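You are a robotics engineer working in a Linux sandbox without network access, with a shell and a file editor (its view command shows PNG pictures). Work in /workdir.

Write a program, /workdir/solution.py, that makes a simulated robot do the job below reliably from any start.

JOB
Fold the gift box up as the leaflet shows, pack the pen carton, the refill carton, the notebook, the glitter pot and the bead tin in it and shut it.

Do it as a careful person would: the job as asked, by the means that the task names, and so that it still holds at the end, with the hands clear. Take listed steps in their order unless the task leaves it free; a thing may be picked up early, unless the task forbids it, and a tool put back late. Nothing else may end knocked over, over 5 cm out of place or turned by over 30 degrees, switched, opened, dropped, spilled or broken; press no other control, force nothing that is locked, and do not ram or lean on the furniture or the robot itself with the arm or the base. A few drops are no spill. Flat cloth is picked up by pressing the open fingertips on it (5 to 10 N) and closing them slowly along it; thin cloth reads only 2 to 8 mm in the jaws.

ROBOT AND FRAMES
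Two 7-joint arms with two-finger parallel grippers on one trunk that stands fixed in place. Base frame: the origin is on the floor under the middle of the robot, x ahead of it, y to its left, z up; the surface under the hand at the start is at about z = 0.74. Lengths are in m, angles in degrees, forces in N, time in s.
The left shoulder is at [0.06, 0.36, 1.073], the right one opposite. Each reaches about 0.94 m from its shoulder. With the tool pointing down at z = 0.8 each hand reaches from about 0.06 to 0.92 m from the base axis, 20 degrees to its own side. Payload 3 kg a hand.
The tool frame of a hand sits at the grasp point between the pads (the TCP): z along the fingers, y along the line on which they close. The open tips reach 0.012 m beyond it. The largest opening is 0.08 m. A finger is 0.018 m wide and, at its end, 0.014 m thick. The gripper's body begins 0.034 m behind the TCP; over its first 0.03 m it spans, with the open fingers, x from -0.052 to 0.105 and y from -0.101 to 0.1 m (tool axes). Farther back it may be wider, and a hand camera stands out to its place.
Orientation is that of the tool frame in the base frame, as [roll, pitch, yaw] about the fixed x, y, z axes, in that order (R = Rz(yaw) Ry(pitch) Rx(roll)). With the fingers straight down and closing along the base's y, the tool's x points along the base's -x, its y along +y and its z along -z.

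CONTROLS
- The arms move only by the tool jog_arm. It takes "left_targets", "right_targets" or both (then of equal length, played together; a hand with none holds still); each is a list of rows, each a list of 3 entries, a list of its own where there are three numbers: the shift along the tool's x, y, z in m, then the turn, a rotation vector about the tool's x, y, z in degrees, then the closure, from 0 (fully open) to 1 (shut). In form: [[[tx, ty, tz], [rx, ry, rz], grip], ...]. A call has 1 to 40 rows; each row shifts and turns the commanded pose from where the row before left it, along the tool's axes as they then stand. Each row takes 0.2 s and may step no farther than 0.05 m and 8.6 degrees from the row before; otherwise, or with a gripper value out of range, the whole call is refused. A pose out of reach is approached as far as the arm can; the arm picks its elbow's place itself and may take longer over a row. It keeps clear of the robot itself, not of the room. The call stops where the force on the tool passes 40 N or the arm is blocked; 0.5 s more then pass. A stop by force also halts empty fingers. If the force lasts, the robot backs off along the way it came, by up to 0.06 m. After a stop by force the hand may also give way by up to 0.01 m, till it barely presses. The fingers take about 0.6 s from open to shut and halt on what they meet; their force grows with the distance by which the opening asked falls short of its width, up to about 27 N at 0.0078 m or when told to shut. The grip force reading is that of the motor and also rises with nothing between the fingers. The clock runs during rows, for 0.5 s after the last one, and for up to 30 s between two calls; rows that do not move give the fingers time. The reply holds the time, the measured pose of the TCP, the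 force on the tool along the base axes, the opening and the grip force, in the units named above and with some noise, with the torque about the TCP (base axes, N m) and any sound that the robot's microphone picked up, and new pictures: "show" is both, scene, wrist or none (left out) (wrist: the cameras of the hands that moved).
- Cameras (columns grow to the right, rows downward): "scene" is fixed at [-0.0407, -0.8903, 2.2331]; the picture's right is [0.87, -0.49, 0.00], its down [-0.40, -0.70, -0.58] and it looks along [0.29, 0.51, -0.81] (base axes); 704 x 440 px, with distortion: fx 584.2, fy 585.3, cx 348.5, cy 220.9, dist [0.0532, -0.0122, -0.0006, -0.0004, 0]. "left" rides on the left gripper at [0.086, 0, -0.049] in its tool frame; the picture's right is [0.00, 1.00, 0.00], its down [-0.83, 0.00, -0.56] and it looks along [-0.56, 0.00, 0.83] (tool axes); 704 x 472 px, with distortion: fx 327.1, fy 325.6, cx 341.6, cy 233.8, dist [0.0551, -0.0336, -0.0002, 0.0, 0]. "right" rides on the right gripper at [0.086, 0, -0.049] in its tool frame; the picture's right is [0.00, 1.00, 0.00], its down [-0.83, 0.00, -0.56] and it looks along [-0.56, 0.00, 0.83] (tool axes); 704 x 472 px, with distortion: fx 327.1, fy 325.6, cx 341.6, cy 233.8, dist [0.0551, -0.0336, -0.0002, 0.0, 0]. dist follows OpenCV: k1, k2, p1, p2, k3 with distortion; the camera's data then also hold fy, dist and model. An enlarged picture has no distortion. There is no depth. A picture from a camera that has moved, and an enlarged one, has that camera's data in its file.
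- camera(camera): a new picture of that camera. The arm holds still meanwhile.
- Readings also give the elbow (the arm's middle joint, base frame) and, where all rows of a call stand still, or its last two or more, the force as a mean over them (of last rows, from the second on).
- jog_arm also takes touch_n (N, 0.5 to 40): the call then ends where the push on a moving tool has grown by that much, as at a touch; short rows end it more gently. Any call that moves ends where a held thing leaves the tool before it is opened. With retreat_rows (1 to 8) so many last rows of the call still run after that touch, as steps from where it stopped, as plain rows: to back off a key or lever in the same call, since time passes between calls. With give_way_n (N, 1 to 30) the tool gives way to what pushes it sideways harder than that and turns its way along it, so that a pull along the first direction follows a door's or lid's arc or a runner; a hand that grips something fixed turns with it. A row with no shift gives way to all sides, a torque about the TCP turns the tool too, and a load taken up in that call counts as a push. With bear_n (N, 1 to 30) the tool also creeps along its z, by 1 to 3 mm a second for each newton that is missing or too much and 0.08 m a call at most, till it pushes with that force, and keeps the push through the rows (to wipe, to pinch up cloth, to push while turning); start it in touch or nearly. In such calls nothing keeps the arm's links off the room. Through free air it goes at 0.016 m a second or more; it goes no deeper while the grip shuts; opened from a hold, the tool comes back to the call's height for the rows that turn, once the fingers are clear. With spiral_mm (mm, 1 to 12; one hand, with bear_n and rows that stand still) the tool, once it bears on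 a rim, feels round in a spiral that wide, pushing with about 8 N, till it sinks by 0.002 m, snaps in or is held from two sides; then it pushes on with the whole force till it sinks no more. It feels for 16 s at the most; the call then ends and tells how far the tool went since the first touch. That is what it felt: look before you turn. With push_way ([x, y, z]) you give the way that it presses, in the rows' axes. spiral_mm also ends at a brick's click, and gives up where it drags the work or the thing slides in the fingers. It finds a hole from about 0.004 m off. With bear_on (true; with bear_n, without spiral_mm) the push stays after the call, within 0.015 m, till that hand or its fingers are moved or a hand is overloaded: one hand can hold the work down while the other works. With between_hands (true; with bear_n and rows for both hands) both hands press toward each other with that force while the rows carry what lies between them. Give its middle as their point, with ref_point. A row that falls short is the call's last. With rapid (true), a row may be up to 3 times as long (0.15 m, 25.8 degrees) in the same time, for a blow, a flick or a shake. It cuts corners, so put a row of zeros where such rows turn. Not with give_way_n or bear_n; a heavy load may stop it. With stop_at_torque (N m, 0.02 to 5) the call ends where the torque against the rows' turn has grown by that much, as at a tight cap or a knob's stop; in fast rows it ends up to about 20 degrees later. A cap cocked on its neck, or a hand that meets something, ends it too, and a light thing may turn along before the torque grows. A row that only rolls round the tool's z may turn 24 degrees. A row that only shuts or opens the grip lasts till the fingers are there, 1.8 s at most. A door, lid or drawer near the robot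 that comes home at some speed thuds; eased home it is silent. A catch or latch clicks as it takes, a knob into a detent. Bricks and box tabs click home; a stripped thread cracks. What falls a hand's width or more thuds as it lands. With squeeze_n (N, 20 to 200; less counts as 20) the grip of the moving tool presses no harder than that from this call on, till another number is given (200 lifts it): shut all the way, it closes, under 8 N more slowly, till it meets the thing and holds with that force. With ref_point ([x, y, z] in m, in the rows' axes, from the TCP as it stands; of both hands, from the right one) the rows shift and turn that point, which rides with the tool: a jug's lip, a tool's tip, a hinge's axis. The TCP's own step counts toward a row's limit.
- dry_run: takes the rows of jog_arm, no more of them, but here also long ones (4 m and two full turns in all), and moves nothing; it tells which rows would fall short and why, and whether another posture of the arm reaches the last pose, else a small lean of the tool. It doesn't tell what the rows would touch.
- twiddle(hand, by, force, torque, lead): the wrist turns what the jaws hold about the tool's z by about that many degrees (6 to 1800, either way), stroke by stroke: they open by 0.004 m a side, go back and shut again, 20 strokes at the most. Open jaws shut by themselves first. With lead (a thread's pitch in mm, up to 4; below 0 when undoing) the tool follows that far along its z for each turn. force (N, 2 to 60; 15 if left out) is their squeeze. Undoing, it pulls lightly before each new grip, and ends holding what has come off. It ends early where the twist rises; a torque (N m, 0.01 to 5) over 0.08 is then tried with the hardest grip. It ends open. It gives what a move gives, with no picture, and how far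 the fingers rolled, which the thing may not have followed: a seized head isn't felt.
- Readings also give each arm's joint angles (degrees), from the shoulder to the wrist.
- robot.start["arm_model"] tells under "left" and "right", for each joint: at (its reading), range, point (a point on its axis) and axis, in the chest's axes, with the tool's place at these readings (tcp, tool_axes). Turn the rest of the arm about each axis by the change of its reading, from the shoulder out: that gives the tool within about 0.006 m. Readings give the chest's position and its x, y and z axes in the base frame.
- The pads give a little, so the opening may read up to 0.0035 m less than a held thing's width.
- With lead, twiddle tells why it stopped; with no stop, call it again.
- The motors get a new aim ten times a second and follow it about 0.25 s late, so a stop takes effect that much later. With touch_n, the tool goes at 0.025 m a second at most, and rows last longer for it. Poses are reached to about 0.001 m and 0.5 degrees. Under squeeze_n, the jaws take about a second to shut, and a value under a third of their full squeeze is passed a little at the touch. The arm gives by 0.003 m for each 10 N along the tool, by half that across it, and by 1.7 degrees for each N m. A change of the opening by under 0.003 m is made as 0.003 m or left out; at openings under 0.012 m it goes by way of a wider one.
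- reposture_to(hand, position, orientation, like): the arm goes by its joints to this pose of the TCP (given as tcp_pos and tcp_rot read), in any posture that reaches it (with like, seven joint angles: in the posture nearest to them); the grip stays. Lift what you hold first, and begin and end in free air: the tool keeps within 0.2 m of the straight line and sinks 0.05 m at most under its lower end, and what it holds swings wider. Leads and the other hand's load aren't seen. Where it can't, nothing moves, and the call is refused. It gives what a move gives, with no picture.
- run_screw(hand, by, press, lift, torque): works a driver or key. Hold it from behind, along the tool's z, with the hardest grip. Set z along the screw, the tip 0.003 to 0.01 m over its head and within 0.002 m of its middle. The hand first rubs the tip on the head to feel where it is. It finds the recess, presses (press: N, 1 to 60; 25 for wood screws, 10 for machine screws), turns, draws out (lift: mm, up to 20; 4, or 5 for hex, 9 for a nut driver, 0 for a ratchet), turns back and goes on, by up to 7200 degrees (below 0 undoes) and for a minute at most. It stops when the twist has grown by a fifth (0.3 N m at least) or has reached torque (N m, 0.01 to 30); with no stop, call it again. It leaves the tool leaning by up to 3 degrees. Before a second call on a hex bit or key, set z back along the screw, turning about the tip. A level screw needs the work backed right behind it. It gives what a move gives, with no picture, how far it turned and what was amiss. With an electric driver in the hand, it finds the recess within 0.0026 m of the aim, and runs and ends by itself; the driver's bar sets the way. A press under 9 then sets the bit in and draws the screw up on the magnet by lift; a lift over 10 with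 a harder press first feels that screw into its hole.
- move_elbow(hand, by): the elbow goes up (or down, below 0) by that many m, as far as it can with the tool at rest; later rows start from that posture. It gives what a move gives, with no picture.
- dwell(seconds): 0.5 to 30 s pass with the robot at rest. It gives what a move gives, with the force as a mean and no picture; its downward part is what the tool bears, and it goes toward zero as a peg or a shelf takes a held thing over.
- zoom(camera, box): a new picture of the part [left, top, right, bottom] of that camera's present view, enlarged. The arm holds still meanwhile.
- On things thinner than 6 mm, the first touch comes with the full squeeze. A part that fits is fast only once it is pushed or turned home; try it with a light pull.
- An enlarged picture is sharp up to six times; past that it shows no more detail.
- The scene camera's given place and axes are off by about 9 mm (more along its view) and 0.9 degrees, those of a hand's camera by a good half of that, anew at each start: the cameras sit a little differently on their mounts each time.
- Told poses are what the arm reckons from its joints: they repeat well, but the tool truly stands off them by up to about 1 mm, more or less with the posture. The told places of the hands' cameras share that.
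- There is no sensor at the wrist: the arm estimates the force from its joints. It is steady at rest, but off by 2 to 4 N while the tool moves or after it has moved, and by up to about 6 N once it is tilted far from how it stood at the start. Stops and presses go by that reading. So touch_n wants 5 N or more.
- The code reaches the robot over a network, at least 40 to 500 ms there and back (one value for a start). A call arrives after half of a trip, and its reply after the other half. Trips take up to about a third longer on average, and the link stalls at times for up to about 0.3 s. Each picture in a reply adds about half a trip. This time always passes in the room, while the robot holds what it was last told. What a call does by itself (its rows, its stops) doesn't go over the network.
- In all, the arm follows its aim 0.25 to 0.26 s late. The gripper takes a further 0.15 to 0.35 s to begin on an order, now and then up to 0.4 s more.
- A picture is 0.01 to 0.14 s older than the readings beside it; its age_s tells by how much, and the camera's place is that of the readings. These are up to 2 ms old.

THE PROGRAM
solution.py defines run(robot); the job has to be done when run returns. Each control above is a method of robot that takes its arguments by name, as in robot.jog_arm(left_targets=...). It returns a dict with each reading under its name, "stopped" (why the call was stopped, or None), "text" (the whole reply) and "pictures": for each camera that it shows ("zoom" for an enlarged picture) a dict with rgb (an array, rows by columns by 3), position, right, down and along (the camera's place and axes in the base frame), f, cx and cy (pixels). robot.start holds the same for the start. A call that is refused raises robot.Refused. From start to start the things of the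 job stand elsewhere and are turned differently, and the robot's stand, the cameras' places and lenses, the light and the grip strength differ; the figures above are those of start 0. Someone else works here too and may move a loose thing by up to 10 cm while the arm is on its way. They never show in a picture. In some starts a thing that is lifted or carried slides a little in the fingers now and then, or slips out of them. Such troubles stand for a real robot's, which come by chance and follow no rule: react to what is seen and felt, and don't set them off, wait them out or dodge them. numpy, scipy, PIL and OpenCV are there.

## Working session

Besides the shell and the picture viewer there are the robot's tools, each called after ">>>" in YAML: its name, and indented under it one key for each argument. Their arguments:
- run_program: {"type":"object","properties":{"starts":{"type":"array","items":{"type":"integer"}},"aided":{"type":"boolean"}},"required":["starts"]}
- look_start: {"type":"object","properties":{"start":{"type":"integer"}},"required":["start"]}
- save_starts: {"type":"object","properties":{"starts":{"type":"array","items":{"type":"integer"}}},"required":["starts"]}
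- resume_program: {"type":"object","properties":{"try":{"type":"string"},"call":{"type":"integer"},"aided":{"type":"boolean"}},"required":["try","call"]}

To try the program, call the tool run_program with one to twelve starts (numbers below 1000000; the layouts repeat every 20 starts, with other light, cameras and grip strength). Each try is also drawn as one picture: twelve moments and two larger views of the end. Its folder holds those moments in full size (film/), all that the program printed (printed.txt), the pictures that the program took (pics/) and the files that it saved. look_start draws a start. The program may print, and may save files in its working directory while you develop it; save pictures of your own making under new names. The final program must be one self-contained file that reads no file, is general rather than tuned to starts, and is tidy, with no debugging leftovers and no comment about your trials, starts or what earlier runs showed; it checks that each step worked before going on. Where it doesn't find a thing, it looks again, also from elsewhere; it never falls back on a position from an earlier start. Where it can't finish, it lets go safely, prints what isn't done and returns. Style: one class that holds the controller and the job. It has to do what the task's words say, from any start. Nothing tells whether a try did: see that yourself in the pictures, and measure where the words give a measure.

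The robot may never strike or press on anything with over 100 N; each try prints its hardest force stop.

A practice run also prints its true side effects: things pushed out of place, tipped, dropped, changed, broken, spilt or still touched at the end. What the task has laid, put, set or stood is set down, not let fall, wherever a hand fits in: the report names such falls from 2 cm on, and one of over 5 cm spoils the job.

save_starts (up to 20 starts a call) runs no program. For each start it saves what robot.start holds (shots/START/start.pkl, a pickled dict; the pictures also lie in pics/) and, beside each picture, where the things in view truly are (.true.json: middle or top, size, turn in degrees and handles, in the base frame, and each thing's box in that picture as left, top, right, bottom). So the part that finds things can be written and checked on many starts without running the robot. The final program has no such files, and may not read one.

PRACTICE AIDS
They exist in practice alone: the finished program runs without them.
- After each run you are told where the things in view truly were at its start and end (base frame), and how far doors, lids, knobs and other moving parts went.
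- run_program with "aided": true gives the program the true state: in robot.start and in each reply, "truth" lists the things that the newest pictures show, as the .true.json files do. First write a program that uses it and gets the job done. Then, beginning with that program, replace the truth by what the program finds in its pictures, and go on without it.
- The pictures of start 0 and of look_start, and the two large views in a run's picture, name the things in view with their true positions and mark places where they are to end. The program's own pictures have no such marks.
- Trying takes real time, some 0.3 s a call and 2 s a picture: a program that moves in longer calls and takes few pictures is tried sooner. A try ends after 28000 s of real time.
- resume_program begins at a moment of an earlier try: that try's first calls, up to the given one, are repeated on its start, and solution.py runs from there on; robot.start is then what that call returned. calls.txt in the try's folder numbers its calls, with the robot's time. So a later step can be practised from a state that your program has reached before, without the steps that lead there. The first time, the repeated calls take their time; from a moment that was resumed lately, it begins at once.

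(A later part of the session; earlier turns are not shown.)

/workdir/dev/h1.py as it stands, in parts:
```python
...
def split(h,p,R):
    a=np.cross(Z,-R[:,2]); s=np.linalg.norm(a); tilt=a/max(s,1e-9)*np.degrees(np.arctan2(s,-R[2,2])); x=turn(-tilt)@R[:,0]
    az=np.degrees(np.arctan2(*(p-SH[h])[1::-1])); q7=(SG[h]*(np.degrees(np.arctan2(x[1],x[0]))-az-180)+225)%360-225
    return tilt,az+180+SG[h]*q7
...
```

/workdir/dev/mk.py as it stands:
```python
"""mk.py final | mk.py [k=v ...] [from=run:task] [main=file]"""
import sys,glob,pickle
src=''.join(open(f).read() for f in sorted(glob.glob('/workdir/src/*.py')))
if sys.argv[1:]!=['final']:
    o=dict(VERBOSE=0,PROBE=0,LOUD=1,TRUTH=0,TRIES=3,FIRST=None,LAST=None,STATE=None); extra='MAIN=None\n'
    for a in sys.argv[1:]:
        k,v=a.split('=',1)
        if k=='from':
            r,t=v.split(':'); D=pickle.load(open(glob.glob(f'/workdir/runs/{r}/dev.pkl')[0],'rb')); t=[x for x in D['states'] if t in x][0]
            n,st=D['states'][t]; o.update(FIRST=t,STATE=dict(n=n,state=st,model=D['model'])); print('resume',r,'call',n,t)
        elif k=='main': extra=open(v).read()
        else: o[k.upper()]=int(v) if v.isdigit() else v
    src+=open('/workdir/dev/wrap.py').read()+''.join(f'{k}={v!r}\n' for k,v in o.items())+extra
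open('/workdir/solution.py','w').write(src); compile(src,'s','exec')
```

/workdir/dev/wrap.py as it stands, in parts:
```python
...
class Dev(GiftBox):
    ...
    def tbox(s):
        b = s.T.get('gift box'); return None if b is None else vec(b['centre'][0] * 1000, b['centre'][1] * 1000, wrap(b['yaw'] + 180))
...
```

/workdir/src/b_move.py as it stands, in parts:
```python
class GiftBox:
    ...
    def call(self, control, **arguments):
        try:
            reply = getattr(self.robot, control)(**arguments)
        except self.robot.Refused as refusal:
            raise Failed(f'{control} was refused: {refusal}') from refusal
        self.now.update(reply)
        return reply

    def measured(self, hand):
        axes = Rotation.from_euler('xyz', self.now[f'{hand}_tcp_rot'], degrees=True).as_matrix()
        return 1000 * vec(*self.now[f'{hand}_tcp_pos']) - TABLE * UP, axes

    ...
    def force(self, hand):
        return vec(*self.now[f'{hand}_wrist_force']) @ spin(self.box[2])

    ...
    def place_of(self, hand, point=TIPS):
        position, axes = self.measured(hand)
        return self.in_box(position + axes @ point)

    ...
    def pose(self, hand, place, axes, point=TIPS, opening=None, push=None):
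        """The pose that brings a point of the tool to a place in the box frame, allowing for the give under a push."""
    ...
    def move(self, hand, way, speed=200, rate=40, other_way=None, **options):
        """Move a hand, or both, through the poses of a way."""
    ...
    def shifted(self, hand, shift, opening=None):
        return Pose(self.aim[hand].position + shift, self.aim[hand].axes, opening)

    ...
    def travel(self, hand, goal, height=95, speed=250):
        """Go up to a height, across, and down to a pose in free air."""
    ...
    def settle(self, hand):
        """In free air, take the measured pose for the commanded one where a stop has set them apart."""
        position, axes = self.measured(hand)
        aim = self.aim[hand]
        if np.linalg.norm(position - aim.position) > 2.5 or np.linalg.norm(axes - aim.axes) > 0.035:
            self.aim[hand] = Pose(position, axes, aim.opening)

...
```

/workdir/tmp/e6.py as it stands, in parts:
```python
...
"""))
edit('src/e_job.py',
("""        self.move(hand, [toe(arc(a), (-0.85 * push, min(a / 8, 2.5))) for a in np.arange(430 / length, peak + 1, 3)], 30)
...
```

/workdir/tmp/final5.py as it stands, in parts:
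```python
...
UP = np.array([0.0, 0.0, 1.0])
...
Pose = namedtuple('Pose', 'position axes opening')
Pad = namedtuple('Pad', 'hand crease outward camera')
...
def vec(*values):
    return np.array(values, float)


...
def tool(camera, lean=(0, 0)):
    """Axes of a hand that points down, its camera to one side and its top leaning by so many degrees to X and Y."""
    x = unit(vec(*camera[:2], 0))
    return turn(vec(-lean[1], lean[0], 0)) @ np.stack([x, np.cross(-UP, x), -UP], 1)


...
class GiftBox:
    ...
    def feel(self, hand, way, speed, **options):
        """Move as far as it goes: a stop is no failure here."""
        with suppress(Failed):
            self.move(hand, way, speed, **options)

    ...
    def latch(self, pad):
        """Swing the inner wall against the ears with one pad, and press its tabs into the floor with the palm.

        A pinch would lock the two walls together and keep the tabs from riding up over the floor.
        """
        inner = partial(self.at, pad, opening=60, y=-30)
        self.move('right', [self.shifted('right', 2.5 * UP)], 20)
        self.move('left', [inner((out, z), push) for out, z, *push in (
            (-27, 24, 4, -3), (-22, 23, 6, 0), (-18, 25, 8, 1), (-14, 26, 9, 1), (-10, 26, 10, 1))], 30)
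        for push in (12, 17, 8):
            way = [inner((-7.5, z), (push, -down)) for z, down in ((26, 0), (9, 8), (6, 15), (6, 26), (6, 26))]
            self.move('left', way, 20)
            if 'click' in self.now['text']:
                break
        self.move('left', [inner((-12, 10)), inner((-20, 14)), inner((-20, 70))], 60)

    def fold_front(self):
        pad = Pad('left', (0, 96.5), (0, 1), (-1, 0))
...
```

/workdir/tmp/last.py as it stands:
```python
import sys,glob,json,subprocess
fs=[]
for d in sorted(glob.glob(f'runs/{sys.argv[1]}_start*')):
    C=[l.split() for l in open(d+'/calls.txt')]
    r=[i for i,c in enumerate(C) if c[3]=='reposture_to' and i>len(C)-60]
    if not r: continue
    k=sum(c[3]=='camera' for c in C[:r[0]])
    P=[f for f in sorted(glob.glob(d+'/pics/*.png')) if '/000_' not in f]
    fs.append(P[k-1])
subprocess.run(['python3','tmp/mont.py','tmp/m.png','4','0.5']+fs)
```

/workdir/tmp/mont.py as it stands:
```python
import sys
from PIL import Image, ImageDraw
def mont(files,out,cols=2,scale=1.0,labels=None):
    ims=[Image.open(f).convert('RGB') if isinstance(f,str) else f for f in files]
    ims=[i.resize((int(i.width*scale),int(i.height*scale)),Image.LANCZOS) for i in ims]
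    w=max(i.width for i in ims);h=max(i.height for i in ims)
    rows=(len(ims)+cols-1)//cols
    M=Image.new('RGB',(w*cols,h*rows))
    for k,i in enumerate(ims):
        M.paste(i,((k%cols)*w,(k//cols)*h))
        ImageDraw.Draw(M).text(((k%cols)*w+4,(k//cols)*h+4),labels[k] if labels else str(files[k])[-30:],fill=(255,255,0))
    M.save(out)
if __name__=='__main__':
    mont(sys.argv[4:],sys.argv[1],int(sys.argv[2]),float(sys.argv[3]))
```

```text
truly, at the start (base frame, m): gift box middle [0.465, -0.149, 0.741], turned 173.0 degrees; pen carton middle [0.641, 0.237, 0.768], turned -90.0 degrees; gift box inside top [0.465, -0.151, 0.743], turned 173.0 degrees; refill carton middle [0.584, 0.244, 0.766], turned -87.0 degrees; notebook middle [0.489, 0.279, 0.766], turned -84.0 degrees; glitter pot middle [0.518, 0.187, 0.767], turned -88.0 degrees; bead tin middle [0.443, 0.184, 0.767], turned -88.0 degrees; gift box left side middle [0.58, -0.163, 0.741], turned to 0.0 degrees (shut 90.0, open 0.0); order board middle [0.536, 0.233, 0.749], turned -88.0 degrees; gift box front wall middle [0.48, -0.029, 0.741], turned to -0.0 degrees (shut 90.0, open 0.0); gift box left front ear middle [0.595, -0.042, 0.741], turned to -0.0 degrees (shut 90.0, open 0.0); gift box left back ear middle [0.565, -0.283, 0.741], turned to 0.0 degrees (shut 90.0, open 0.0); gift box back wall middle [0.45, -0.269, 0.741], turned to -0.0 degrees (shut 90.0, open 0.0); gift box wall top middle [0.484, -0.002, 0.741], turned to -0.0 degrees (shut 90.0, open 0.0); gift box right side middle [0.35, -0.134, 0.741], turned to 0.0 degrees (shut 90.0, open 0.0); gift box inner wall middle [0.487, 0.025, 0.741], turned to 0.0 degrees (shut 90.0, open 0.0)
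truly, at the end (base frame, m): gift box middle [0.472, -0.138, 0.741], turned 177.0 degrees; gift box wall top middle [0.476, -0.045, 0.79], turned to 88.7 degrees (shut 90.0, open 0.0); gift box front wall middle [0.476, -0.041, 0.766], turned to 89.4 degrees (shut 90.0, open 0.0); gift box inner wall middle [0.476, -0.048, 0.766], turned to 90.6 degrees (shut 90.0, open 0.0); gift box lid flap middle [0.476, -0.053, 0.77], turned to 86.9 degrees (shut 90.0, open 0.0); gift box lid middle [0.472, -0.145, 0.789], turned to 92.6 degrees (shut 90.0, open 0.0); order board middle [0.536, 0.233, 0.749], turned -88.0 degrees; gift box right lid wing middle [0.384, -0.138, 0.771], turned to 88.5 degrees (shut 90.0, open 0.0); gift box left lid wing middle [0.559, -0.146, 0.771], turned to 88.8 degrees (shut 90.0, open 0.0); gift box right side middle [0.38, -0.134, 0.766], turned to 89.2 degrees (shut 90.0, open 0.0); gift box left side middle [0.563, -0.142, 0.766], turned to 89.7 degrees (shut 90.0, open 0.0); gift box back wall middle [0.467, -0.236, 0.766], turned to 87.3 degrees (shut 90.0, open 0.0); gift box leaflet middle [0.826, -0.202, 0.873], turned -76.0 degrees
truly, parts that move: gift box left side turns from 90 (shut) to 0 (open) degrees: 0 at the start, 0 to 145.7 on the way, 89.7 at the end; gift box front wall turns from 90 (shut) to 0 (open) degrees: -0 at the start, -0 to 89.6 on the way, 89.4 at the end; gift box left front ear turns from 90 (shut) to 0 (open) degrees: -0 at the start, -26.5 to 154.1 on the way, 89.6 at the end; gift box left back ear turns from 90 (shut) to 0 (open) degrees: 0 at the start, -26.4 to 152.9 on the way, 89.4 at the end; gift box back wall turns from 90 (shut) to 0 (open) degrees: -0 at the start, -0.2 to 90.5 on the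 way, 87.3 at the end; gift box wall top turns from 90 (shut) to 0 (open) degrees: -0 at the start, -0 to 90.2 on the way, 88.7 at the end; gift box right side turns from 90 (shut) to 0 (open) degrees: 0 at the start, 0 to 145.4 on the way, 89.2 at the end; gift box inner wall turns from 90 (shut) to 0 (open) degrees: 0 at the start, 0 to 102.3 on the way, 90.6 at the end
Could not fold the near wing: stopped in row 7 (right hand): the arm was blocked (arm near the robot's body); the commanded pose is now the measured one.
The box is folded, packed and shut.

start 212: the program ran to its end; ended at 852 s after 458 calls; force stops 0; side effects: none; picture: runs/131_start212/film.png
truly, at the start (base frame, m): gift box middle [0.646, -0.117, 0.741], turned 158.0 degrees; pen carton middle [0.649, 0.305, 0.768], turned 91.0 degrees; gift box inside top [0.645, -0.118, 0.743], turned 158.0 degrees; refill carton middle [0.706, 0.298, 0.766], turned 94.0 degrees; notebook middle [0.801, 0.265, 0.766], turned 97.0 degrees; glitter pot middle [0.771, 0.357, 0.767], turned 93.0 degrees; bead tin middle [0.846, 0.361, 0.767], turned 93.0 degrees; gift box right side middle [0.539, -0.073, 0.741], turned to 0.0 degrees (shut 90.0, open 0.0); gift box right front ear middle [0.585, 0.04, 0.741], turned to -0.0 degrees (shut 90.0, open 0.0); gift box front wall middle [0.691, -0.005, 0.741], turned to -0.0 degrees (shut 90.0, open 0.0); gift box wall top middle [0.702, 0.02, 0.741], turned to -0.0 degrees (shut 90.0, open 0.0); gift box inner wall middle [0.712, 0.045, 0.741], turned to 0.0 degrees (shut 90.0, open 0.0); gift box right back ear middle [0.493, -0.184, 0.741], turned to 0.0 degrees (shut 90.0, open 0.0); gift box back wall middle [0.6, -0.228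, 0.741], turned to -0.0 degrees (shut 90.0, open 0.0); gift box left side middle [0.753, -0.161, 0.741], turned to 0.0 degrees (shut 90.0, open 0.0); gift box left front ear middle [0.799, -0.047, 0.741], turned to -0.0 degrees (shut 90.0, open 0.0)
truly, at the end (base frame, m): gift box middle [0.57, -0.041, 0.741], turned 177.0 degrees; gift box wall top middle [0.574, 0.053, 0.79], turned to 87.2 degrees (shut 90.0, open 0.0); gift box front wall middle [0.574, 0.056, 0.766], turned to 89.4 degrees (shut 90.0, open 0.0); gift box inner wall middle [0.574, 0.049, 0.766], turned to 92.0 degrees (shut 90.0, open 0.0); gift box lid flap middle [0.573, 0.044, 0.77], turned to 87.0 degrees (shut 90.0, open 0.0); gift box lid middle [0.569, -0.048, 0.79], turned to 92.6 degrees (shut 90.0, open 0.0); gift box right lid wing middle [0.483, -0.041, 0.771], turned to 91.4 degrees (shut 90.0, open 0.0); gift box left lid wing middle [0.656, -0.048, 0.771], turned to 90.3 degrees (shut 90.0, open 0.0); gift box right side middle [0.478, -0.036, 0.766], turned to 89.2 degrees (shut 90.0, open 0.0); gift box left side middle [0.661, -0.045, 0.766], turned to 89.2 degrees (shut 90.0, open 0.0); order board middle [0.754, 0.311, 0.749], turned 93.0 degrees; gift box back wall middle [0.565, -0.138, 0.766], turned to 87.4 degrees (shut 90.0, open 0.0); gift box leaflet middle [0.952, -0.07, 0.873], turned -84.0 degrees
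truly, parts that move: gift box right side turns from 90 (shut) to 0 (open) degrees: 0 at the start, 0 to 144.3 on the way, 89.2 at the end; gift box right front ear turns from 90 (shut) to 0 (open) degrees: -0 at the start, -22.6 to 154.5 on the way, 89.6 at the end; gift box front wall turns from 90 (shut) to 0 (open) degrees: -0 at the start, -0 to 89.8 on the way, 89.4 at the end; gift box wall top turns from 90 (shut) to 0 (open) degrees: -0 at the start, -0 to 88.2 on the way, 87.2 at the end; gift box inner wall turns from 90 (shut) to 0 (open) degrees: 0 at the start, 0 to 107.9 on the way, 92 at the end; gift box right back ear turns from 90 (shut) to 0 (open) degrees: 0 at the start, -22.6 to 153.6 on the way, 89.4 at the end; gift box back wall turns from 90 (shut) to 0 (open) degrees: -0 at the start, -0.2 to 90.5 on the way, 87.4 at the end; gift box left side turns from 90 (shut) to 0 (open) degrees: 0 at the start, 0 to 145.6 on the way, 89.2 at the end
The box is folded, packed and shut.

start 223: the program ran to its end; ended at 867 s after 516 calls; force stops 0; side effects: none; picture: runs/131_start223/film.png
truly, at the start (base frame, m): gift box middle [0.533, -0.169, 0.741], turned 174.0 degrees; pen carton middle [0.501, 0.206, 0.768], turned 99.0 degrees; gift box inside top [0.533, -0.171, 0.743], turned 174.0 degrees; refill carton middle [0.559, 0.207, 0.766], turned 102.0 degrees; notebook middle [0.657, 0.188, 0.766], turned 105.0 degrees; glitter pot middle [0.615, 0.275, 0.767], turned 101.0 degrees; bead tin middle [0.688, 0.289, 0.767], turned 101.0 degrees; gift box right side middle [0.418, -0.158, 0.741], turned to 0.0 degrees (shut 90.0, open 0.0); gift box front wall middle [0.545, -0.049, 0.741], turned to -0.0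 degrees (shut 90.0, open 0.0); order board middle [0.604, 0.227, 0.749], turned 101.0 degrees; gift box right front ear middle [0.43, -0.036, 0.741], turned to -0.0 degrees (shut 90.0, open 0.0); gift box wall top middle [0.547, -0.022, 0.741], turned to -0.0 degrees (shut 90.0, open 0.0); gift box back wall middle [0.521, -0.29, 0.741], turned to -0.0 degrees (shut 90.0, open 0.0); gift box left side middle [0.648, -0.181, 0.741], turned to 0.0 degrees (shut 90.0, open 0.0); gift box right back ear middle [0.406, -0.278, 0.741], turned to 0.0 degrees (shut 90.0, open 0.0); gift box inner wall middle [0.55, 0.005, 0.741], turned to 0.0 degrees (shut 90.0, open 0.0)
truly, at the end (base frame, m): gift box middle [0.53, -0.059, 0.741], turned 179.0 degrees; gift box wall top middle [0.532, 0.035, 0.79], turned to 88.8 degrees (shut 90.0, open 0.0); gift box front wall middle [0.532, 0.038, 0.766], turned to 89.4 degrees (shut 90.0, open 0.0); gift box inner wall middle [0.532, 0.031, 0.766], turned to 90.4 degrees (shut 90.0, open 0.0); gift box lid flap middle [0.532, 0.027, 0.77], turned to 87.0 degrees (shut 90.0, open 0.0); order board middle [0.604, 0.227, 0.749], turned 101.0 degrees; gift box lid middle [0.53, -0.066, 0.789], turned to 92.6 degrees (shut 90.0, open 0.0); gift box right lid wing middle [0.443, -0.061, 0.771], turned to 89.9 degrees (shut 90.0, open 0.0); gift box left lid wing middle [0.617, -0.064, 0.771], turned to 89.5 degrees (shut 90.0, open 0.0); gift box right side middle [0.439, -0.057, 0.766], turned to 89.8 degrees (shut 90.0, open 0.0); gift box left side middle [0.622, -0.06, 0.766], turned to 89.2 degrees (shut 90.0, open 0.0); gift box back wall middle [0.528, -0.156, 0.766], turned to 87.4 degrees (shut 90.0, open 0.0); gift box leaflet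 middle [0.845, -0.171, 0.873], turned -92.0 degrees
truly, parts that move: gift box right side turns from 90 (shut) to 0 (open) degrees: 0 at the start, 0 to 144.2 on the way, 89.8 at the end; gift box front wall turns from 90 (shut) to 0 (open) degrees: -0 at the start, -0 to 89.5 on the way, 89.4 at the end; gift box right front ear turns from 90 (shut) to 0 (open) degrees: -0 at the start, -22.4 to 154.7 on the way, 89.6 at the end; gift box wall top turns from 90 (shut) to 0 (open) degrees: -0 at the start, -0 to 90.1 on the way, 88.8 at the end; gift box back wall turns from 90 (shut) to 0 (open) degrees: -0 at the start, -0.2 to 90.5 on the way, 87.4 at the end; gift box left side turns from 90 (shut) to 0 (open) degrees: 0 at the start, -0.1 to 146.1 on the way, 89.2 at the end; gift box right back ear turns from 90 (shut) to 0 (open) degrees: 0 at the start, -22.3 to 154.6 on the way, 89.4 at the end; gift box inner wall turns from 90 (shut) to 0 (open) degrees: 0 at the start, 0 to 96.7 on the way, 90.4 at the end
The box is folded, packed and shut.
```

```bash
cd /workdir; python3 tmp/last.py 131; python3 - <<'E'
import glob
top={211:81.2,231:85.1,213:80.4,202:87.7,207:88.3,209:79.5,204:81.3,205:86.9,208:79.9,196:88.7,212:87.2,223:88.8,200:81.6,194:83.7,198:85.3,191:82.2,197:89.4}
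for s,v in sorted(top.items(),key=lambda x:x[1]):
    d=glob.glob(f'runs/1[23][19]_start{s}')[0]
    C=[l.split() for l in open(d+'/calls.txt')]; t=[float(c[1]) for c in C]
    runs=[];cur=[]
    for i,c in enumerate(C):
        if c[3]=='jog_arm': cur.append((int(c[0]),round(t[i]-t[i-1],1)))
        else:
            if len(cur)>=8 and 150<t[i]<620: runs.append(cur)
            cur=[]
    print(s,v,[(r[-1][0],[x[1] for x in r]) for r in runs][:4])
E
cat runs/090_start48/printed.txt | grep -i click | head -5;  grep -i click runs/102_start115/printed.txt | head -3
```

```text
209 79.5 [(141, [1.3, 1.7, 0.9, 2.5, 4.3, 3.0, 2.5, 4.3, 2.9, 2.1, 2.5, 2.3, 2.5, 2.1]), (180, [2.8, 1.7, 4.1, 2.7, 0.9, 1.9, 3.1, 2.3, 1.5, 3.7, 2.9])]
208 79.9 [(146, [1.2, 1.7, 0.9, 2.5, 4.2, 2.9, 2.5, 4.2, 2.9, 2.1, 2.5, 2.2, 2.5, 2.9]), (185, [2.7, 1.7, 4.3, 2.6, 0.9, 1.9, 3.2, 2.4, 1.4, 3.7, 2.9])]
213 80.4 [(158, [1.1, 1.8, 0.8, 2.4, 4.1, 2.8, 2.4, 4.2, 2.8, 2.0, 2.4, 2.1, 2.4, 2.0]), (195, [2.6, 1.6, 4.2, 2.6, 0.8, 1.5, 2.5, 3.6, 2.2]), (219, [1.1, 2.0, 0.8, 1.6, 1.6, 2.6, 2.1, 0.8, 1.8, 3.0, 2.2, 1.6, 3.5, 2.8])]
211 81.2 [(172, [1.1, 1.6, 0.8, 2.4, 4.2, 2.8, 2.5, 4.2, 2.8, 2.0, 2.4, 2.2, 2.4, 2.0]), (223, [2.8, 1.6, 4.2, 2.6, 0.8, 1.8, 3.0, 2.2, 1.4, 3.6, 2.8])]
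204 81.3 [(157, [1.2, 1.6, 0.8, 2.4, 4.2, 2.9, 2.4, 4.2, 2.8, 2.1, 2.5, 2.3, 2.4, 2.1]), (194, [2.7, 1.6, 4.2, 2.6, 0.9, 1.7, 2.4, 3.6, 2.3]), (218, [1.2, 1.8, 0.8, 1.6, 1.7, 2.4, 2.2, 0.8, 1.9, 3.0, 2.4, 1.4, 3.6, 2.9])]
200 81.6 [(134, [1.3, 1.7, 0.9, 2.5, 4.3, 2.9, 2.5, 4.3, 2.9, 2.1, 2.5, 2.4, 2.5, 2.1]), (173, [2.7, 1.7, 4.4, 2.6, 0.9, 2.0, 3.1, 2.3, 1.5, 3.7, 2.9])]
191 82.2 [(134, [1.4, 1.7, 1.0, 2.5, 4.4, 2.9, 2.5, 4.3, 3.0, 2.1, 2.5, 2.4, 2.5, 2.2]), (173, [2.8, 1.8, 4.3, 2.8, 0.9, 2.0, 3.1, 2.3, 1.6, 3.7, 2.9])]
194 83.7 [(178, [1.3, 1.8, 0.9, 2.5, 4.4, 3.1, 2.5, 4.3, 3.0, 2.1, 2.5, 2.4, 2.5, 2.1]), (217, [3.6, 1.9, 4.3, 2.8, 0.9, 1.9, 3.2, 2.5, 1.5, 3.7, 3.0])]
231 85.1 [(151, [1.2, 1.6, 0.8, 2.4, 4.2, 2.9, 2.4, 4.2, 2.8, 2.0, 2.4, 2.2, 2.5, 2.0]), (191, [2.7, 1.6, 4.2, 2.6, 0.8, 1.8, 3.0, 4.6, 2.5, 1.4, 3.6, 2.8])]
198 85.3 [(145, [1.6, 2.0, 1.2, 2.8, 4.5, 3.2, 2.8, 4.6, 3.2, 2.5, 2.8, 2.5, 2.8, 2.5]), (184, [3.2, 2.0, 4.6, 3.0, 1.3, 2.1, 3.4, 2.7, 1.8, 4.0, 3.1])]
205 86.9 [(156, [1.5, 1.8, 1.1, 2.6, 4.5, 3.0, 2.7, 4.4, 3.1, 2.2, 2.6, 2.5, 2.6, 2.3]), (195, [3.0, 1.9, 4.5, 2.9, 1.0, 2.1, 3.2, 2.5, 1.6, 3.9, 3.0])]
212 87.2 [(170, [1.3, 1.9, 0.9, 2.5, 4.3, 2.9, 2.5, 4.3, 2.9, 2.2, 2.5, 2.3, 2.4, 2.1]), (210, [2.8, 1.6, 4.4, 2.7, 0.9, 1.9, 3.1, 4.7, 3.3, 1.5, 4.5, 2.9])]
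202 87.7 [(134, [1.4, 1.8, 0.9, 2.6, 4.4, 3.1, 2.6, 4.4, 3.0, 2.1, 2.6, 2.4, 2.6, 2.1]), (174, [2.9, 1.8, 4.4, 2.8, 1.0, 2.0, 3.2, 4.8, 2.5, 1.6, 3.8, 3.0])]
207 88.3 [(134, [1.2, 1.7, 0.8, 2.5, 4.2, 3.0, 2.5, 4.2, 2.9, 2.0, 2.5, 2.4, 2.4, 2.0]), (174, [2.7, 1.6, 4.2, 2.7, 0.8, 2.0, 3.0, 4.7, 2.4, 1.6, 3.6, 2.9])]
196 88.7 [(135, [1.2, 1.7, 0.8, 2.3, 4.2, 2.9, 2.4, 4.2, 2.8, 2.0, 2.3, 2.3, 2.3, 2.1]), (175, [2.6, 1.6, 4.2, 2.6, 0.8, 1.8, 3.0, 4.6, 2.7, 1.4, 3.6, 2.8])]
223 88.8 [(148, [1.1, 1.6, 0.8, 2.4, 4.2, 2.7, 2.4, 4.2, 2.8, 2.0, 2.4, 2.2, 2.4, 2.0]), (188, [2.7, 1.5, 4.2, 2.6, 0.8, 1.8, 3.0, 4.6, 2.4, 1.4, 3.6, 2.8])]
197 89.4 [(134, [1.4, 1.8, 1.0, 2.6, 4.4, 2.9, 2.7, 4.3, 3.1, 2.2, 2.6, 2.4, 2.6, 2.2]), (174, [2.9, 1.8, 4.4, 2.8, 1.0, 2.0, 3.2, 5.4, 2.5, 1.6, 3.8, 3.0])]
| [89.6 80.8 99.7] [17.4  6. ] [-8.2 15.2] w48.7 4.1 R31 box0.9 0 ['heard: click, click']
][-30:] if 'click' in d.now['text'] else '')
```

View /workdir/tmp/m.png

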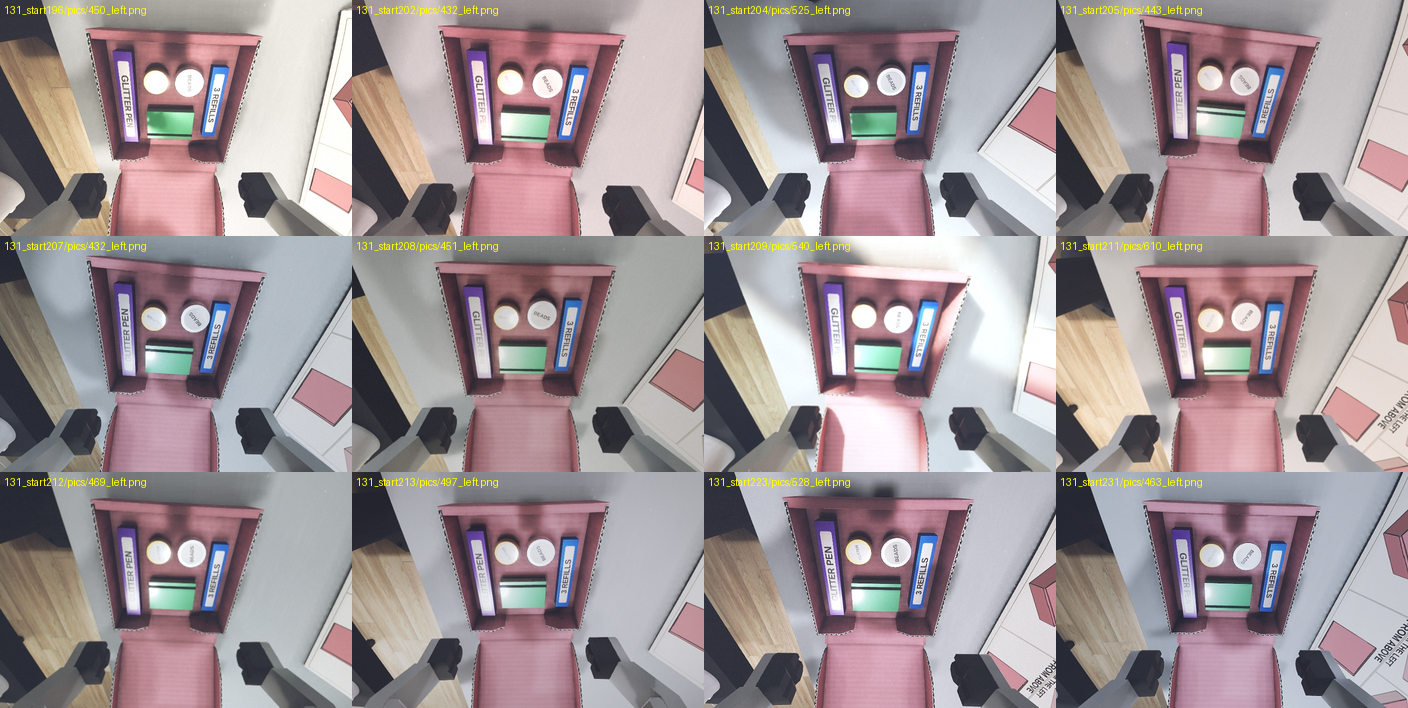

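```bash
cd /workdir && sed -n 168,182p runs/131_start209/calls.txt; grep -n "def at(self" -A10 src/*.py | cut -d- -f2-; grep -n "def pose" -A10 src/b_move.py; grep -n "def move" -A45 src/b_move.py; cat > tmp/b_wt.py <<'E'
def MAIN(d):
    d.task='x'; print('TEXT',d.now['text'][-120:], d.now['left_wrist_force'], d.now['right_wrist_force'])
    def st(tag):
        d.call('camera',camera='left'); d.call('camera',camera='right')
        print(tag,[(d.T[TN[n]]['now'],d.n-d.fresh[TN[n]]) for n in ('front wall','wall top','inner wall') if TN[n] in d.T],d.force('left').round(1),d.place_of('left').round(1),'click' in last[0])
    last=['']
    for c in ('left','right','scene'): d.call('camera',camera=c)
    d.box=d.tbox(); st('start')
    pad = Pad('left', (0, 96.5), (0, 1), (-1, 0)); inner = partial(d.at, pad, opening=60, y=-30)
    d.aim['left']=d.aim['left']._replace(opening=60)
    d.move('left',[d.shifted('left',vec(0,-8,16)),d.shifted('left',vec(0,-16,20)),d.shifted('left',vec(0,-16,76))],60)
    d.aim['left']=Pose(*d.measured('left'),60); st('free')
    def on_rim(z,force=0,y=90,op=60): return d.pose('left',(0,y,z),tool((0,1)),opening=op,push=-force*UP)
    try:
        for F in (26,34):
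            d.move('left',[inner((-20,70)),inner((-12,26))],60)
            d.move('left',[inner((-7.5,z),(4,-down)) for z,down in ((26,0),(9,8),(6,15),(6,F),(6,F))],20); last[0]=d.now['text']; st(f'palm {F}')
            d.move('left', [inner((-12, 10)), inner((-20, 14)), inner((-20, 70))], 60); st(' after')
    except Failed as e: print('F',e); d.settle('left'); d.move('left',[d.shifted('left',60*UP)],60); d.settle('left')
    for y,F in ((83,20),(83,32)):
        try:
            d.travel('left',on_rim(70,y=y),70); d.move('left',[on_rim(54,y=y),on_rim(51,F,y),on_rim(51,F,y)],20); last[0]=d.now['text']; st(f'tips {y} {F}')
            d.move('left',[on_rim(70,y=y)],40); st(' after')
        except Failed as e: print('F',e); d.settle('left')
E
python3 tmp/mk_roll.py tmp/b_wt.py
```

```text
168 326.6 s camera
169 326.9 s camera
170 329.7 s jog_arm
171 331.4 s jog_arm
172 335.5 s jog_arm
173 338.2 s jog_arm
174 339.1 s jog_arm
175 341.0 s jog_arm
176 344.1 s jog_arm
177 346.4 s jog_arm
178 347.9 s jog_arm
179 351.6 s jog_arm
180 354.5 s jog_arm
181 354.7 s camera
182 355.1 s camera
src/b_move.py:217:    def at(self, pad, spot, push=None, opening=80, x=0, y=None, lean=0, pitch=0, yaw=0):
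218-        """The pose that brings the tip of the outer pad to a spot (outward from a crease, height), pushing so hard.
219-
220-        x and y name another point of the tips, toward the camera and outward. lean tilts the top of the hand outward,
221-        pitch lowers the camera and yaw brings it inward.
222-        """
223-        outward, camera = vec(*pad.outward, 0), vec(*pad.camera, 0)
224-        axes = turn(np.cross(outward, camera) * yaw) @ turn(np.cross(UP, camera) * pitch) @ tool(camera, outward * lean)
225-        place = vec(*pad.crease, spot[1]) + outward * spot[0] + camera * x
226-        push = None if push is None else outward * push[0] + UP * push[1]
227-        return self.pose(pad.hand, place, axes, self.pad_point(pad, x, opening / 2 if y is None else y), opening, push)
55:    def pose(self, hand, place, axes, point=TIPS, opening=None, push=None):
56-        """The pose that brings a point of the tool to a place in the box frame, allowing for the give under a push."""
57-        axes = spin(self.box[2]) @ axes
58-        position = placed(place, self.box) - axes @ point
59-        if push is not None:
60-            force, jacobian = spin(self.box[2]) @ push, self.jacobian(hand)
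61-            torque = np.cross(axes @ point, force) / 1000
62-            give = jacobian @ (vec(0.5, 0.5, 0.5, 0.5, 1.4, 1.4, 1.4) * (np.r_[force, torque] @ jacobian))
63-            position = position + give[:3] + axes @ (vec(0.145, 0.145, 0.29) * (force @ axes))
64-            axes = turn(np.degrees(give[3:] / 1000) + 1.7 * torque) @ axes
65-        return Pose(position, axes, opening)
82:    def move(self, hand, way, speed=200, rate=40, other_way=None, **options):
83-        """Move a hand, or both, through the poses of a way."""
84-        ways = {hand: way, OTHER[hand]: other_way} if other_way else {hand: way}
85-        rows = {hand: self.rows(hand, way, speed, rate) for hand, way in ways.items()}
86-        count = max(map(len, rows.values()))
87-        for mine in rows.values():
88-            mine += [[[0, 0, 0], [0, 0, 0], mine[-1][2]]] * (count - len(mine))
89-        for first in range(0, count, 40):
90-            reply = self.call('jog_arm', **{f'{h}_targets': rows[h][first:first + 40] for h in rows}, **options)
91-            short = 'out of reach' in reply['text']
92-            if reply['stopped'] or short:
93-                for halted in HANDS if reply['stopped'] else rows:
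94-                    self.aim[halted] = Pose(*self.measured(halted), self.aim[halted].opening)
95-                raise Failed(reply['stopped'] or f'a pose of the {hand} hand is out of reach')
96-
97-    def feel(self, hand, way, speed, **options):
98-        """Move as far as it goes: a stop is no failure here."""
99-        with suppress(Failed):
100-            self.move(hand, way, speed, **options)
101-
102-    def shifted(self, hand, shift, opening=None):
103-        return Pose(self.aim[hand].position + shift, self.aim[hand].axes, opening)
104-
105-    @staticmethod
106-    def backed(pose, distance):
107-        """A pose moved on the level toward the side of its camera."""
108-        return pose._replace(position=pose.position + distance * unit(pose.axes[:, 0] * (1, 1, 0)))
109-
110-    @staticmethod
111-    def wrist_turn(hand, position, axes):
112-        """The tool's tilt, and the bearing of its camera, counted on the way round that the last joint can go."""
113-        pivot = np.cross(UP, -axes[:, 2])
114-        tilt = unit(pivot) * np.degrees(np.arctan2(np.linalg.norm(pivot), -axes[2, 2]))
115-        middle = bearing(position[:2] - SHOULDER[hand]) + 180 - 45 * SIGN[hand]
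116-        return tilt, middle + wrap(bearing(turn(-tilt) @ axes[:, 0]) - middle)
117-
118-    def travel(self, hand, goal, height=95, speed=250):
119-        """Go up to a height, across, and down to a pose in free air."""
120-        start = self.aim[hand]
121-        (tilt0, yaw0), (tilt1, yaw1) = (self.wrist_turn(hand, *pose[:2]) for pose in (start, goal))
122-        top0, top1 = (vec(*pose.position[:2], max(pose.position[2], height)) for pose in (start, goal))
123-        count = 1 + int(max(np.linalg.norm(top1 - top0) / (0.18 * speed),
124-                            np.hypot(yaw1 - yaw0, np.linalg.norm(tilt1 - tilt0)) / 8))
125-        way = [Pose(top0, start.axes, None)]
126-        for k in [*np.arange(1, count + 1) / count, 1]:
127-            axes = turn(tilt0 + k * (tilt1 - tilt0)) @ tool(along(yaw0 + k * (yaw1 - yaw0)))
```

>>> resume_program:
  try: "131_start209"
  call: 179
  aided: true

```text
start 209: the program ran to its end; ended at 393 s after 36 calls; force stops 0; side effects: none; picture: runs/132_start209/film.png
truly, at the start (base frame, m): gift box middle [0.523, -0.038, 0.741], turned -159.0 degrees; pen carton middle [0.573, 0.33, 0.768], turned -94.0 degrees; gift box inside top [0.524, -0.039, 0.743], turned -159.0 degrees; refill carton middle [0.517, 0.342, 0.766], turned -91.0 degrees; notebook middle [0.425, 0.383, 0.766], turned -88.0 degrees; glitter pot middle [0.447, 0.29, 0.767], turned -92.0 degrees; bead tin middle [0.372, 0.292, 0.767], turned -92.0 degrees; order board middle [0.468, 0.334, 0.749], turned -92.0 degrees; gift box front wall middle [0.479, 0.075, 0.741], turned to -0.0 degrees (shut 90.0, open 0.0); gift box wall top middle [0.469, 0.1, 0.741], turned to -0.0 degrees (shut 90.0, open 0.0);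 gift box right side middle [0.416, -0.08, 0.741], turned to 0.0 degrees (shut 90.0, open 0.0); gift box right front ear middle [0.371, 0.034, 0.741], turned to -0.0 degrees (shut 90.0, open 0.0); gift box inner wall middle [0.46, 0.125, 0.741], turned to 0.0 degrees (shut 90.0, open 0.0); gift box left side middle [0.631, 0.004, 0.741], turned to 0.0 degrees (shut 90.0, open 0.0); gift box left front ear middle [0.586, 0.118, 0.741], turned to -0.0 degrees (shut 90.0, open 0.0); gift box back wall middle [0.567, -0.15, 0.741], turned to -0.0 degrees (shut 90.0, open 0.0)
truly, at the end (base frame, m): gift box middle [0.518, -0.028, 0.742], turned 176.0 degrees; gift box inside top [0.518, -0.03, 0.743], turned 176.0 degrees; gift box wall top middle [0.524, 0.065, 0.79], turned to 89.3 degrees (shut 90.0, open 0.0); gift box back wall middle [0.509, -0.149, 0.742], turned to -0.1 degrees (shut 90.0, open 0.0); gift box inner wall middle [0.524, 0.061, 0.766], turned to 89.9 degrees (shut 90.0, open 0.0); gift box front wall middle [0.524, 0.068, 0.766], turned to 89.4 degrees (shut 90.0, open 0.0); gift box left back ear middle [0.576, -0.128, 0.766], turned to 85.5 degrees (shut 90.0, open 0.0); gift box right back ear middle [0.446, -0.12, 0.766], turned to 82.9 degrees (shut 90.0, open 0.0); gift box left side middle [0.609, -0.035, 0.766], turned to 89.2 degrees (shut 90.0, open 0.0); gift box right side middle [0.426, -0.022, 0.766], turned to 89.2 degrees (shut 90.0, open 0.0); gift box lid middle [0.501, -0.264, 0.741], turned to 0.0 degrees (shut 90.0, open 0.0); gift box left lid wing middle [0.607, -0.275, 0.742], turned to 0.0 degrees (shut 90.0, open 0.0); gift box right lid wing middle [0.396, -0.26, 0.742], turned to 0.0 degrees (shut 90.0, open 0.0);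 gift box lid flap middle [0.494, -0.375, 0.742], turned to 0.0 degrees (shut 90.0, open 0.0); order board middle [0.468, 0.334, 0.749], turned -92.0 degrees; gift box leaflet middle [0.832, 0.019, 0.873], turned -73.0 degrees
truly, parts that move: gift box front wall turns from 90 (shut) to 0 (open) degrees: -0 at the start, -0 to 90.4 on the way, 89.4 at the end; gift box wall top turns from 90 (shut) to 0 (open) degrees: -0 at the start, -0 to 89.5 on the way, 89.3 at the end; gift box right side turns from 90 (shut) to 0 (open) degrees: 0 at the start, 0 to 146.1 on the way, 89.2 at the end; gift box right front ear turns from 90 (shut) to 0 (open) degrees: -0 at the start, -27.7 to 150.9 on the way, 89.6 at the end; gift box inner wall turns from 90 (shut) to 0 (open) degrees: 0 at the start, 0 to 110.9 on the way, 89.9 at the end; gift box left side turns from 90 (shut) to 0 (open) degrees: 0 at the start, 0 to 147.3 on the way, 89.2 at the end; gift box left front ear turns from 90 (shut) to 0 (open) degrees: -0 at the start, -29.7 to 154.6 on the way, 89.6 at the end; gift box back wall turns from 90 (shut) to 0 (open) degrees: -0 at the start, -0.1 to 0.5 on the way, -0.1 at the end
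TEXT of: [180.0, -210.0]
chest position: [0.0, 0.0002, 1.073]
chest axes: [[1.0, 0.0, 0.0], [0.0, 1.0, 0.0], [0.0, 0.0, 1.0]] [0.2, -0.6, 1.6] [0.7, 1.4, 0.5]
start [(89.5, 0), (79.8, 0), (99.2, 0)] [ 0.2 -0.6  1.6] [  1.9 191.1 110. ] False
free [(89.5, 0), (79.8, 0), (99.2, 0)] [-0.4  1.4  0.5] [  2.3 174.9 185.2] False
palm 26 [(90.4, 0), (83.2, 0), (95.9, 0)] [ 0.6  0.5 24.4] [  0.2 121.1   4.3] False
 after [(89.4, 0), (84.2, 0), (94.9, 0)] [-1.4  1.4 -0.7] [ -0.1 106.4  69.9] False
palm 34 [(90.4, 0), (89.5, 0), (89.7, 0)] [ 1.   0.1 29. ] [ -1.6 121.2   3.6] False
 after [(89.4, 0), (89.3, 0), (89.8, 0)] [ 0.8  1.  -0.4] [ -0.7 107.2  70.1] False
tips 83 20 [(89.4, 0), (89.3, 0), (89.9, 0)] [0.9 0.9 0.2] [-3.3 84.4 42.1] False
 after [(89.4, 0), (89.3, 0), (89.9, 0)] [ 0.1 -1.3 -1. ] [-0.8 83.  70.5] False
tips 83 32 [(89.4, 0), (89.3, 0), (89.9, 0)] [0.6 0.5 0.5] [-4.4 86.2 36.2] False
 after [(89.4, 0), (89.3, 0), (89.9, 0)] [-0.2 -0.4  0. ] [-0.7 83.5 70.4] False
end 87 MB 36 392 rt 74
```

```bash
cd /workdir && python3 - <<'E'
p='src/e_job.py'; s=open(p).read()
a="""                break
        self.move('left', [inner((-12, 10)), inner((-20, 14)), inner((-20, 70))], 60)
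"""
b="""                self.feel('left', [inner((-7.5, 6), (4, -down)) for down in (26, 34, 34, 34)], 20)
                break
        self.move('left', [inner((-12, 10)), inner((-20, 14)), inner((-20, 70))], 60)
"""
assert a in s; s=s.replace(a,b)
a="""        A pinch would lock the two walls together and keep the tabs from riding up over the floor.
"""
b="""        A pinch would lock the two walls together and keep the tabs from riding up over the floor. They click before
        they are fully down, so a harder press follows.
"""
assert a in s; open(p,'w').write(s.replace(a,b))
E
python3 dev/mk.py final && awk 'length>120' solution.py | wc -l && cp solution.py tmp/final6.py && diff tmp/final5.py tmp/final6.py
```

```text
0
1102c1102,1103
<         A pinch would lock the two walls together and keep the tabs from riding up over the floor.
---
>         A pinch would lock the two walls together and keep the tabs from riding up over the floor. They click before
>         they are fully down, so a harder press follows.
1111a1113
>                 self.feel('left', [inner((-7.5, 6), (4, -down)) for down in (26, 34, 34, 34)], 20)
```

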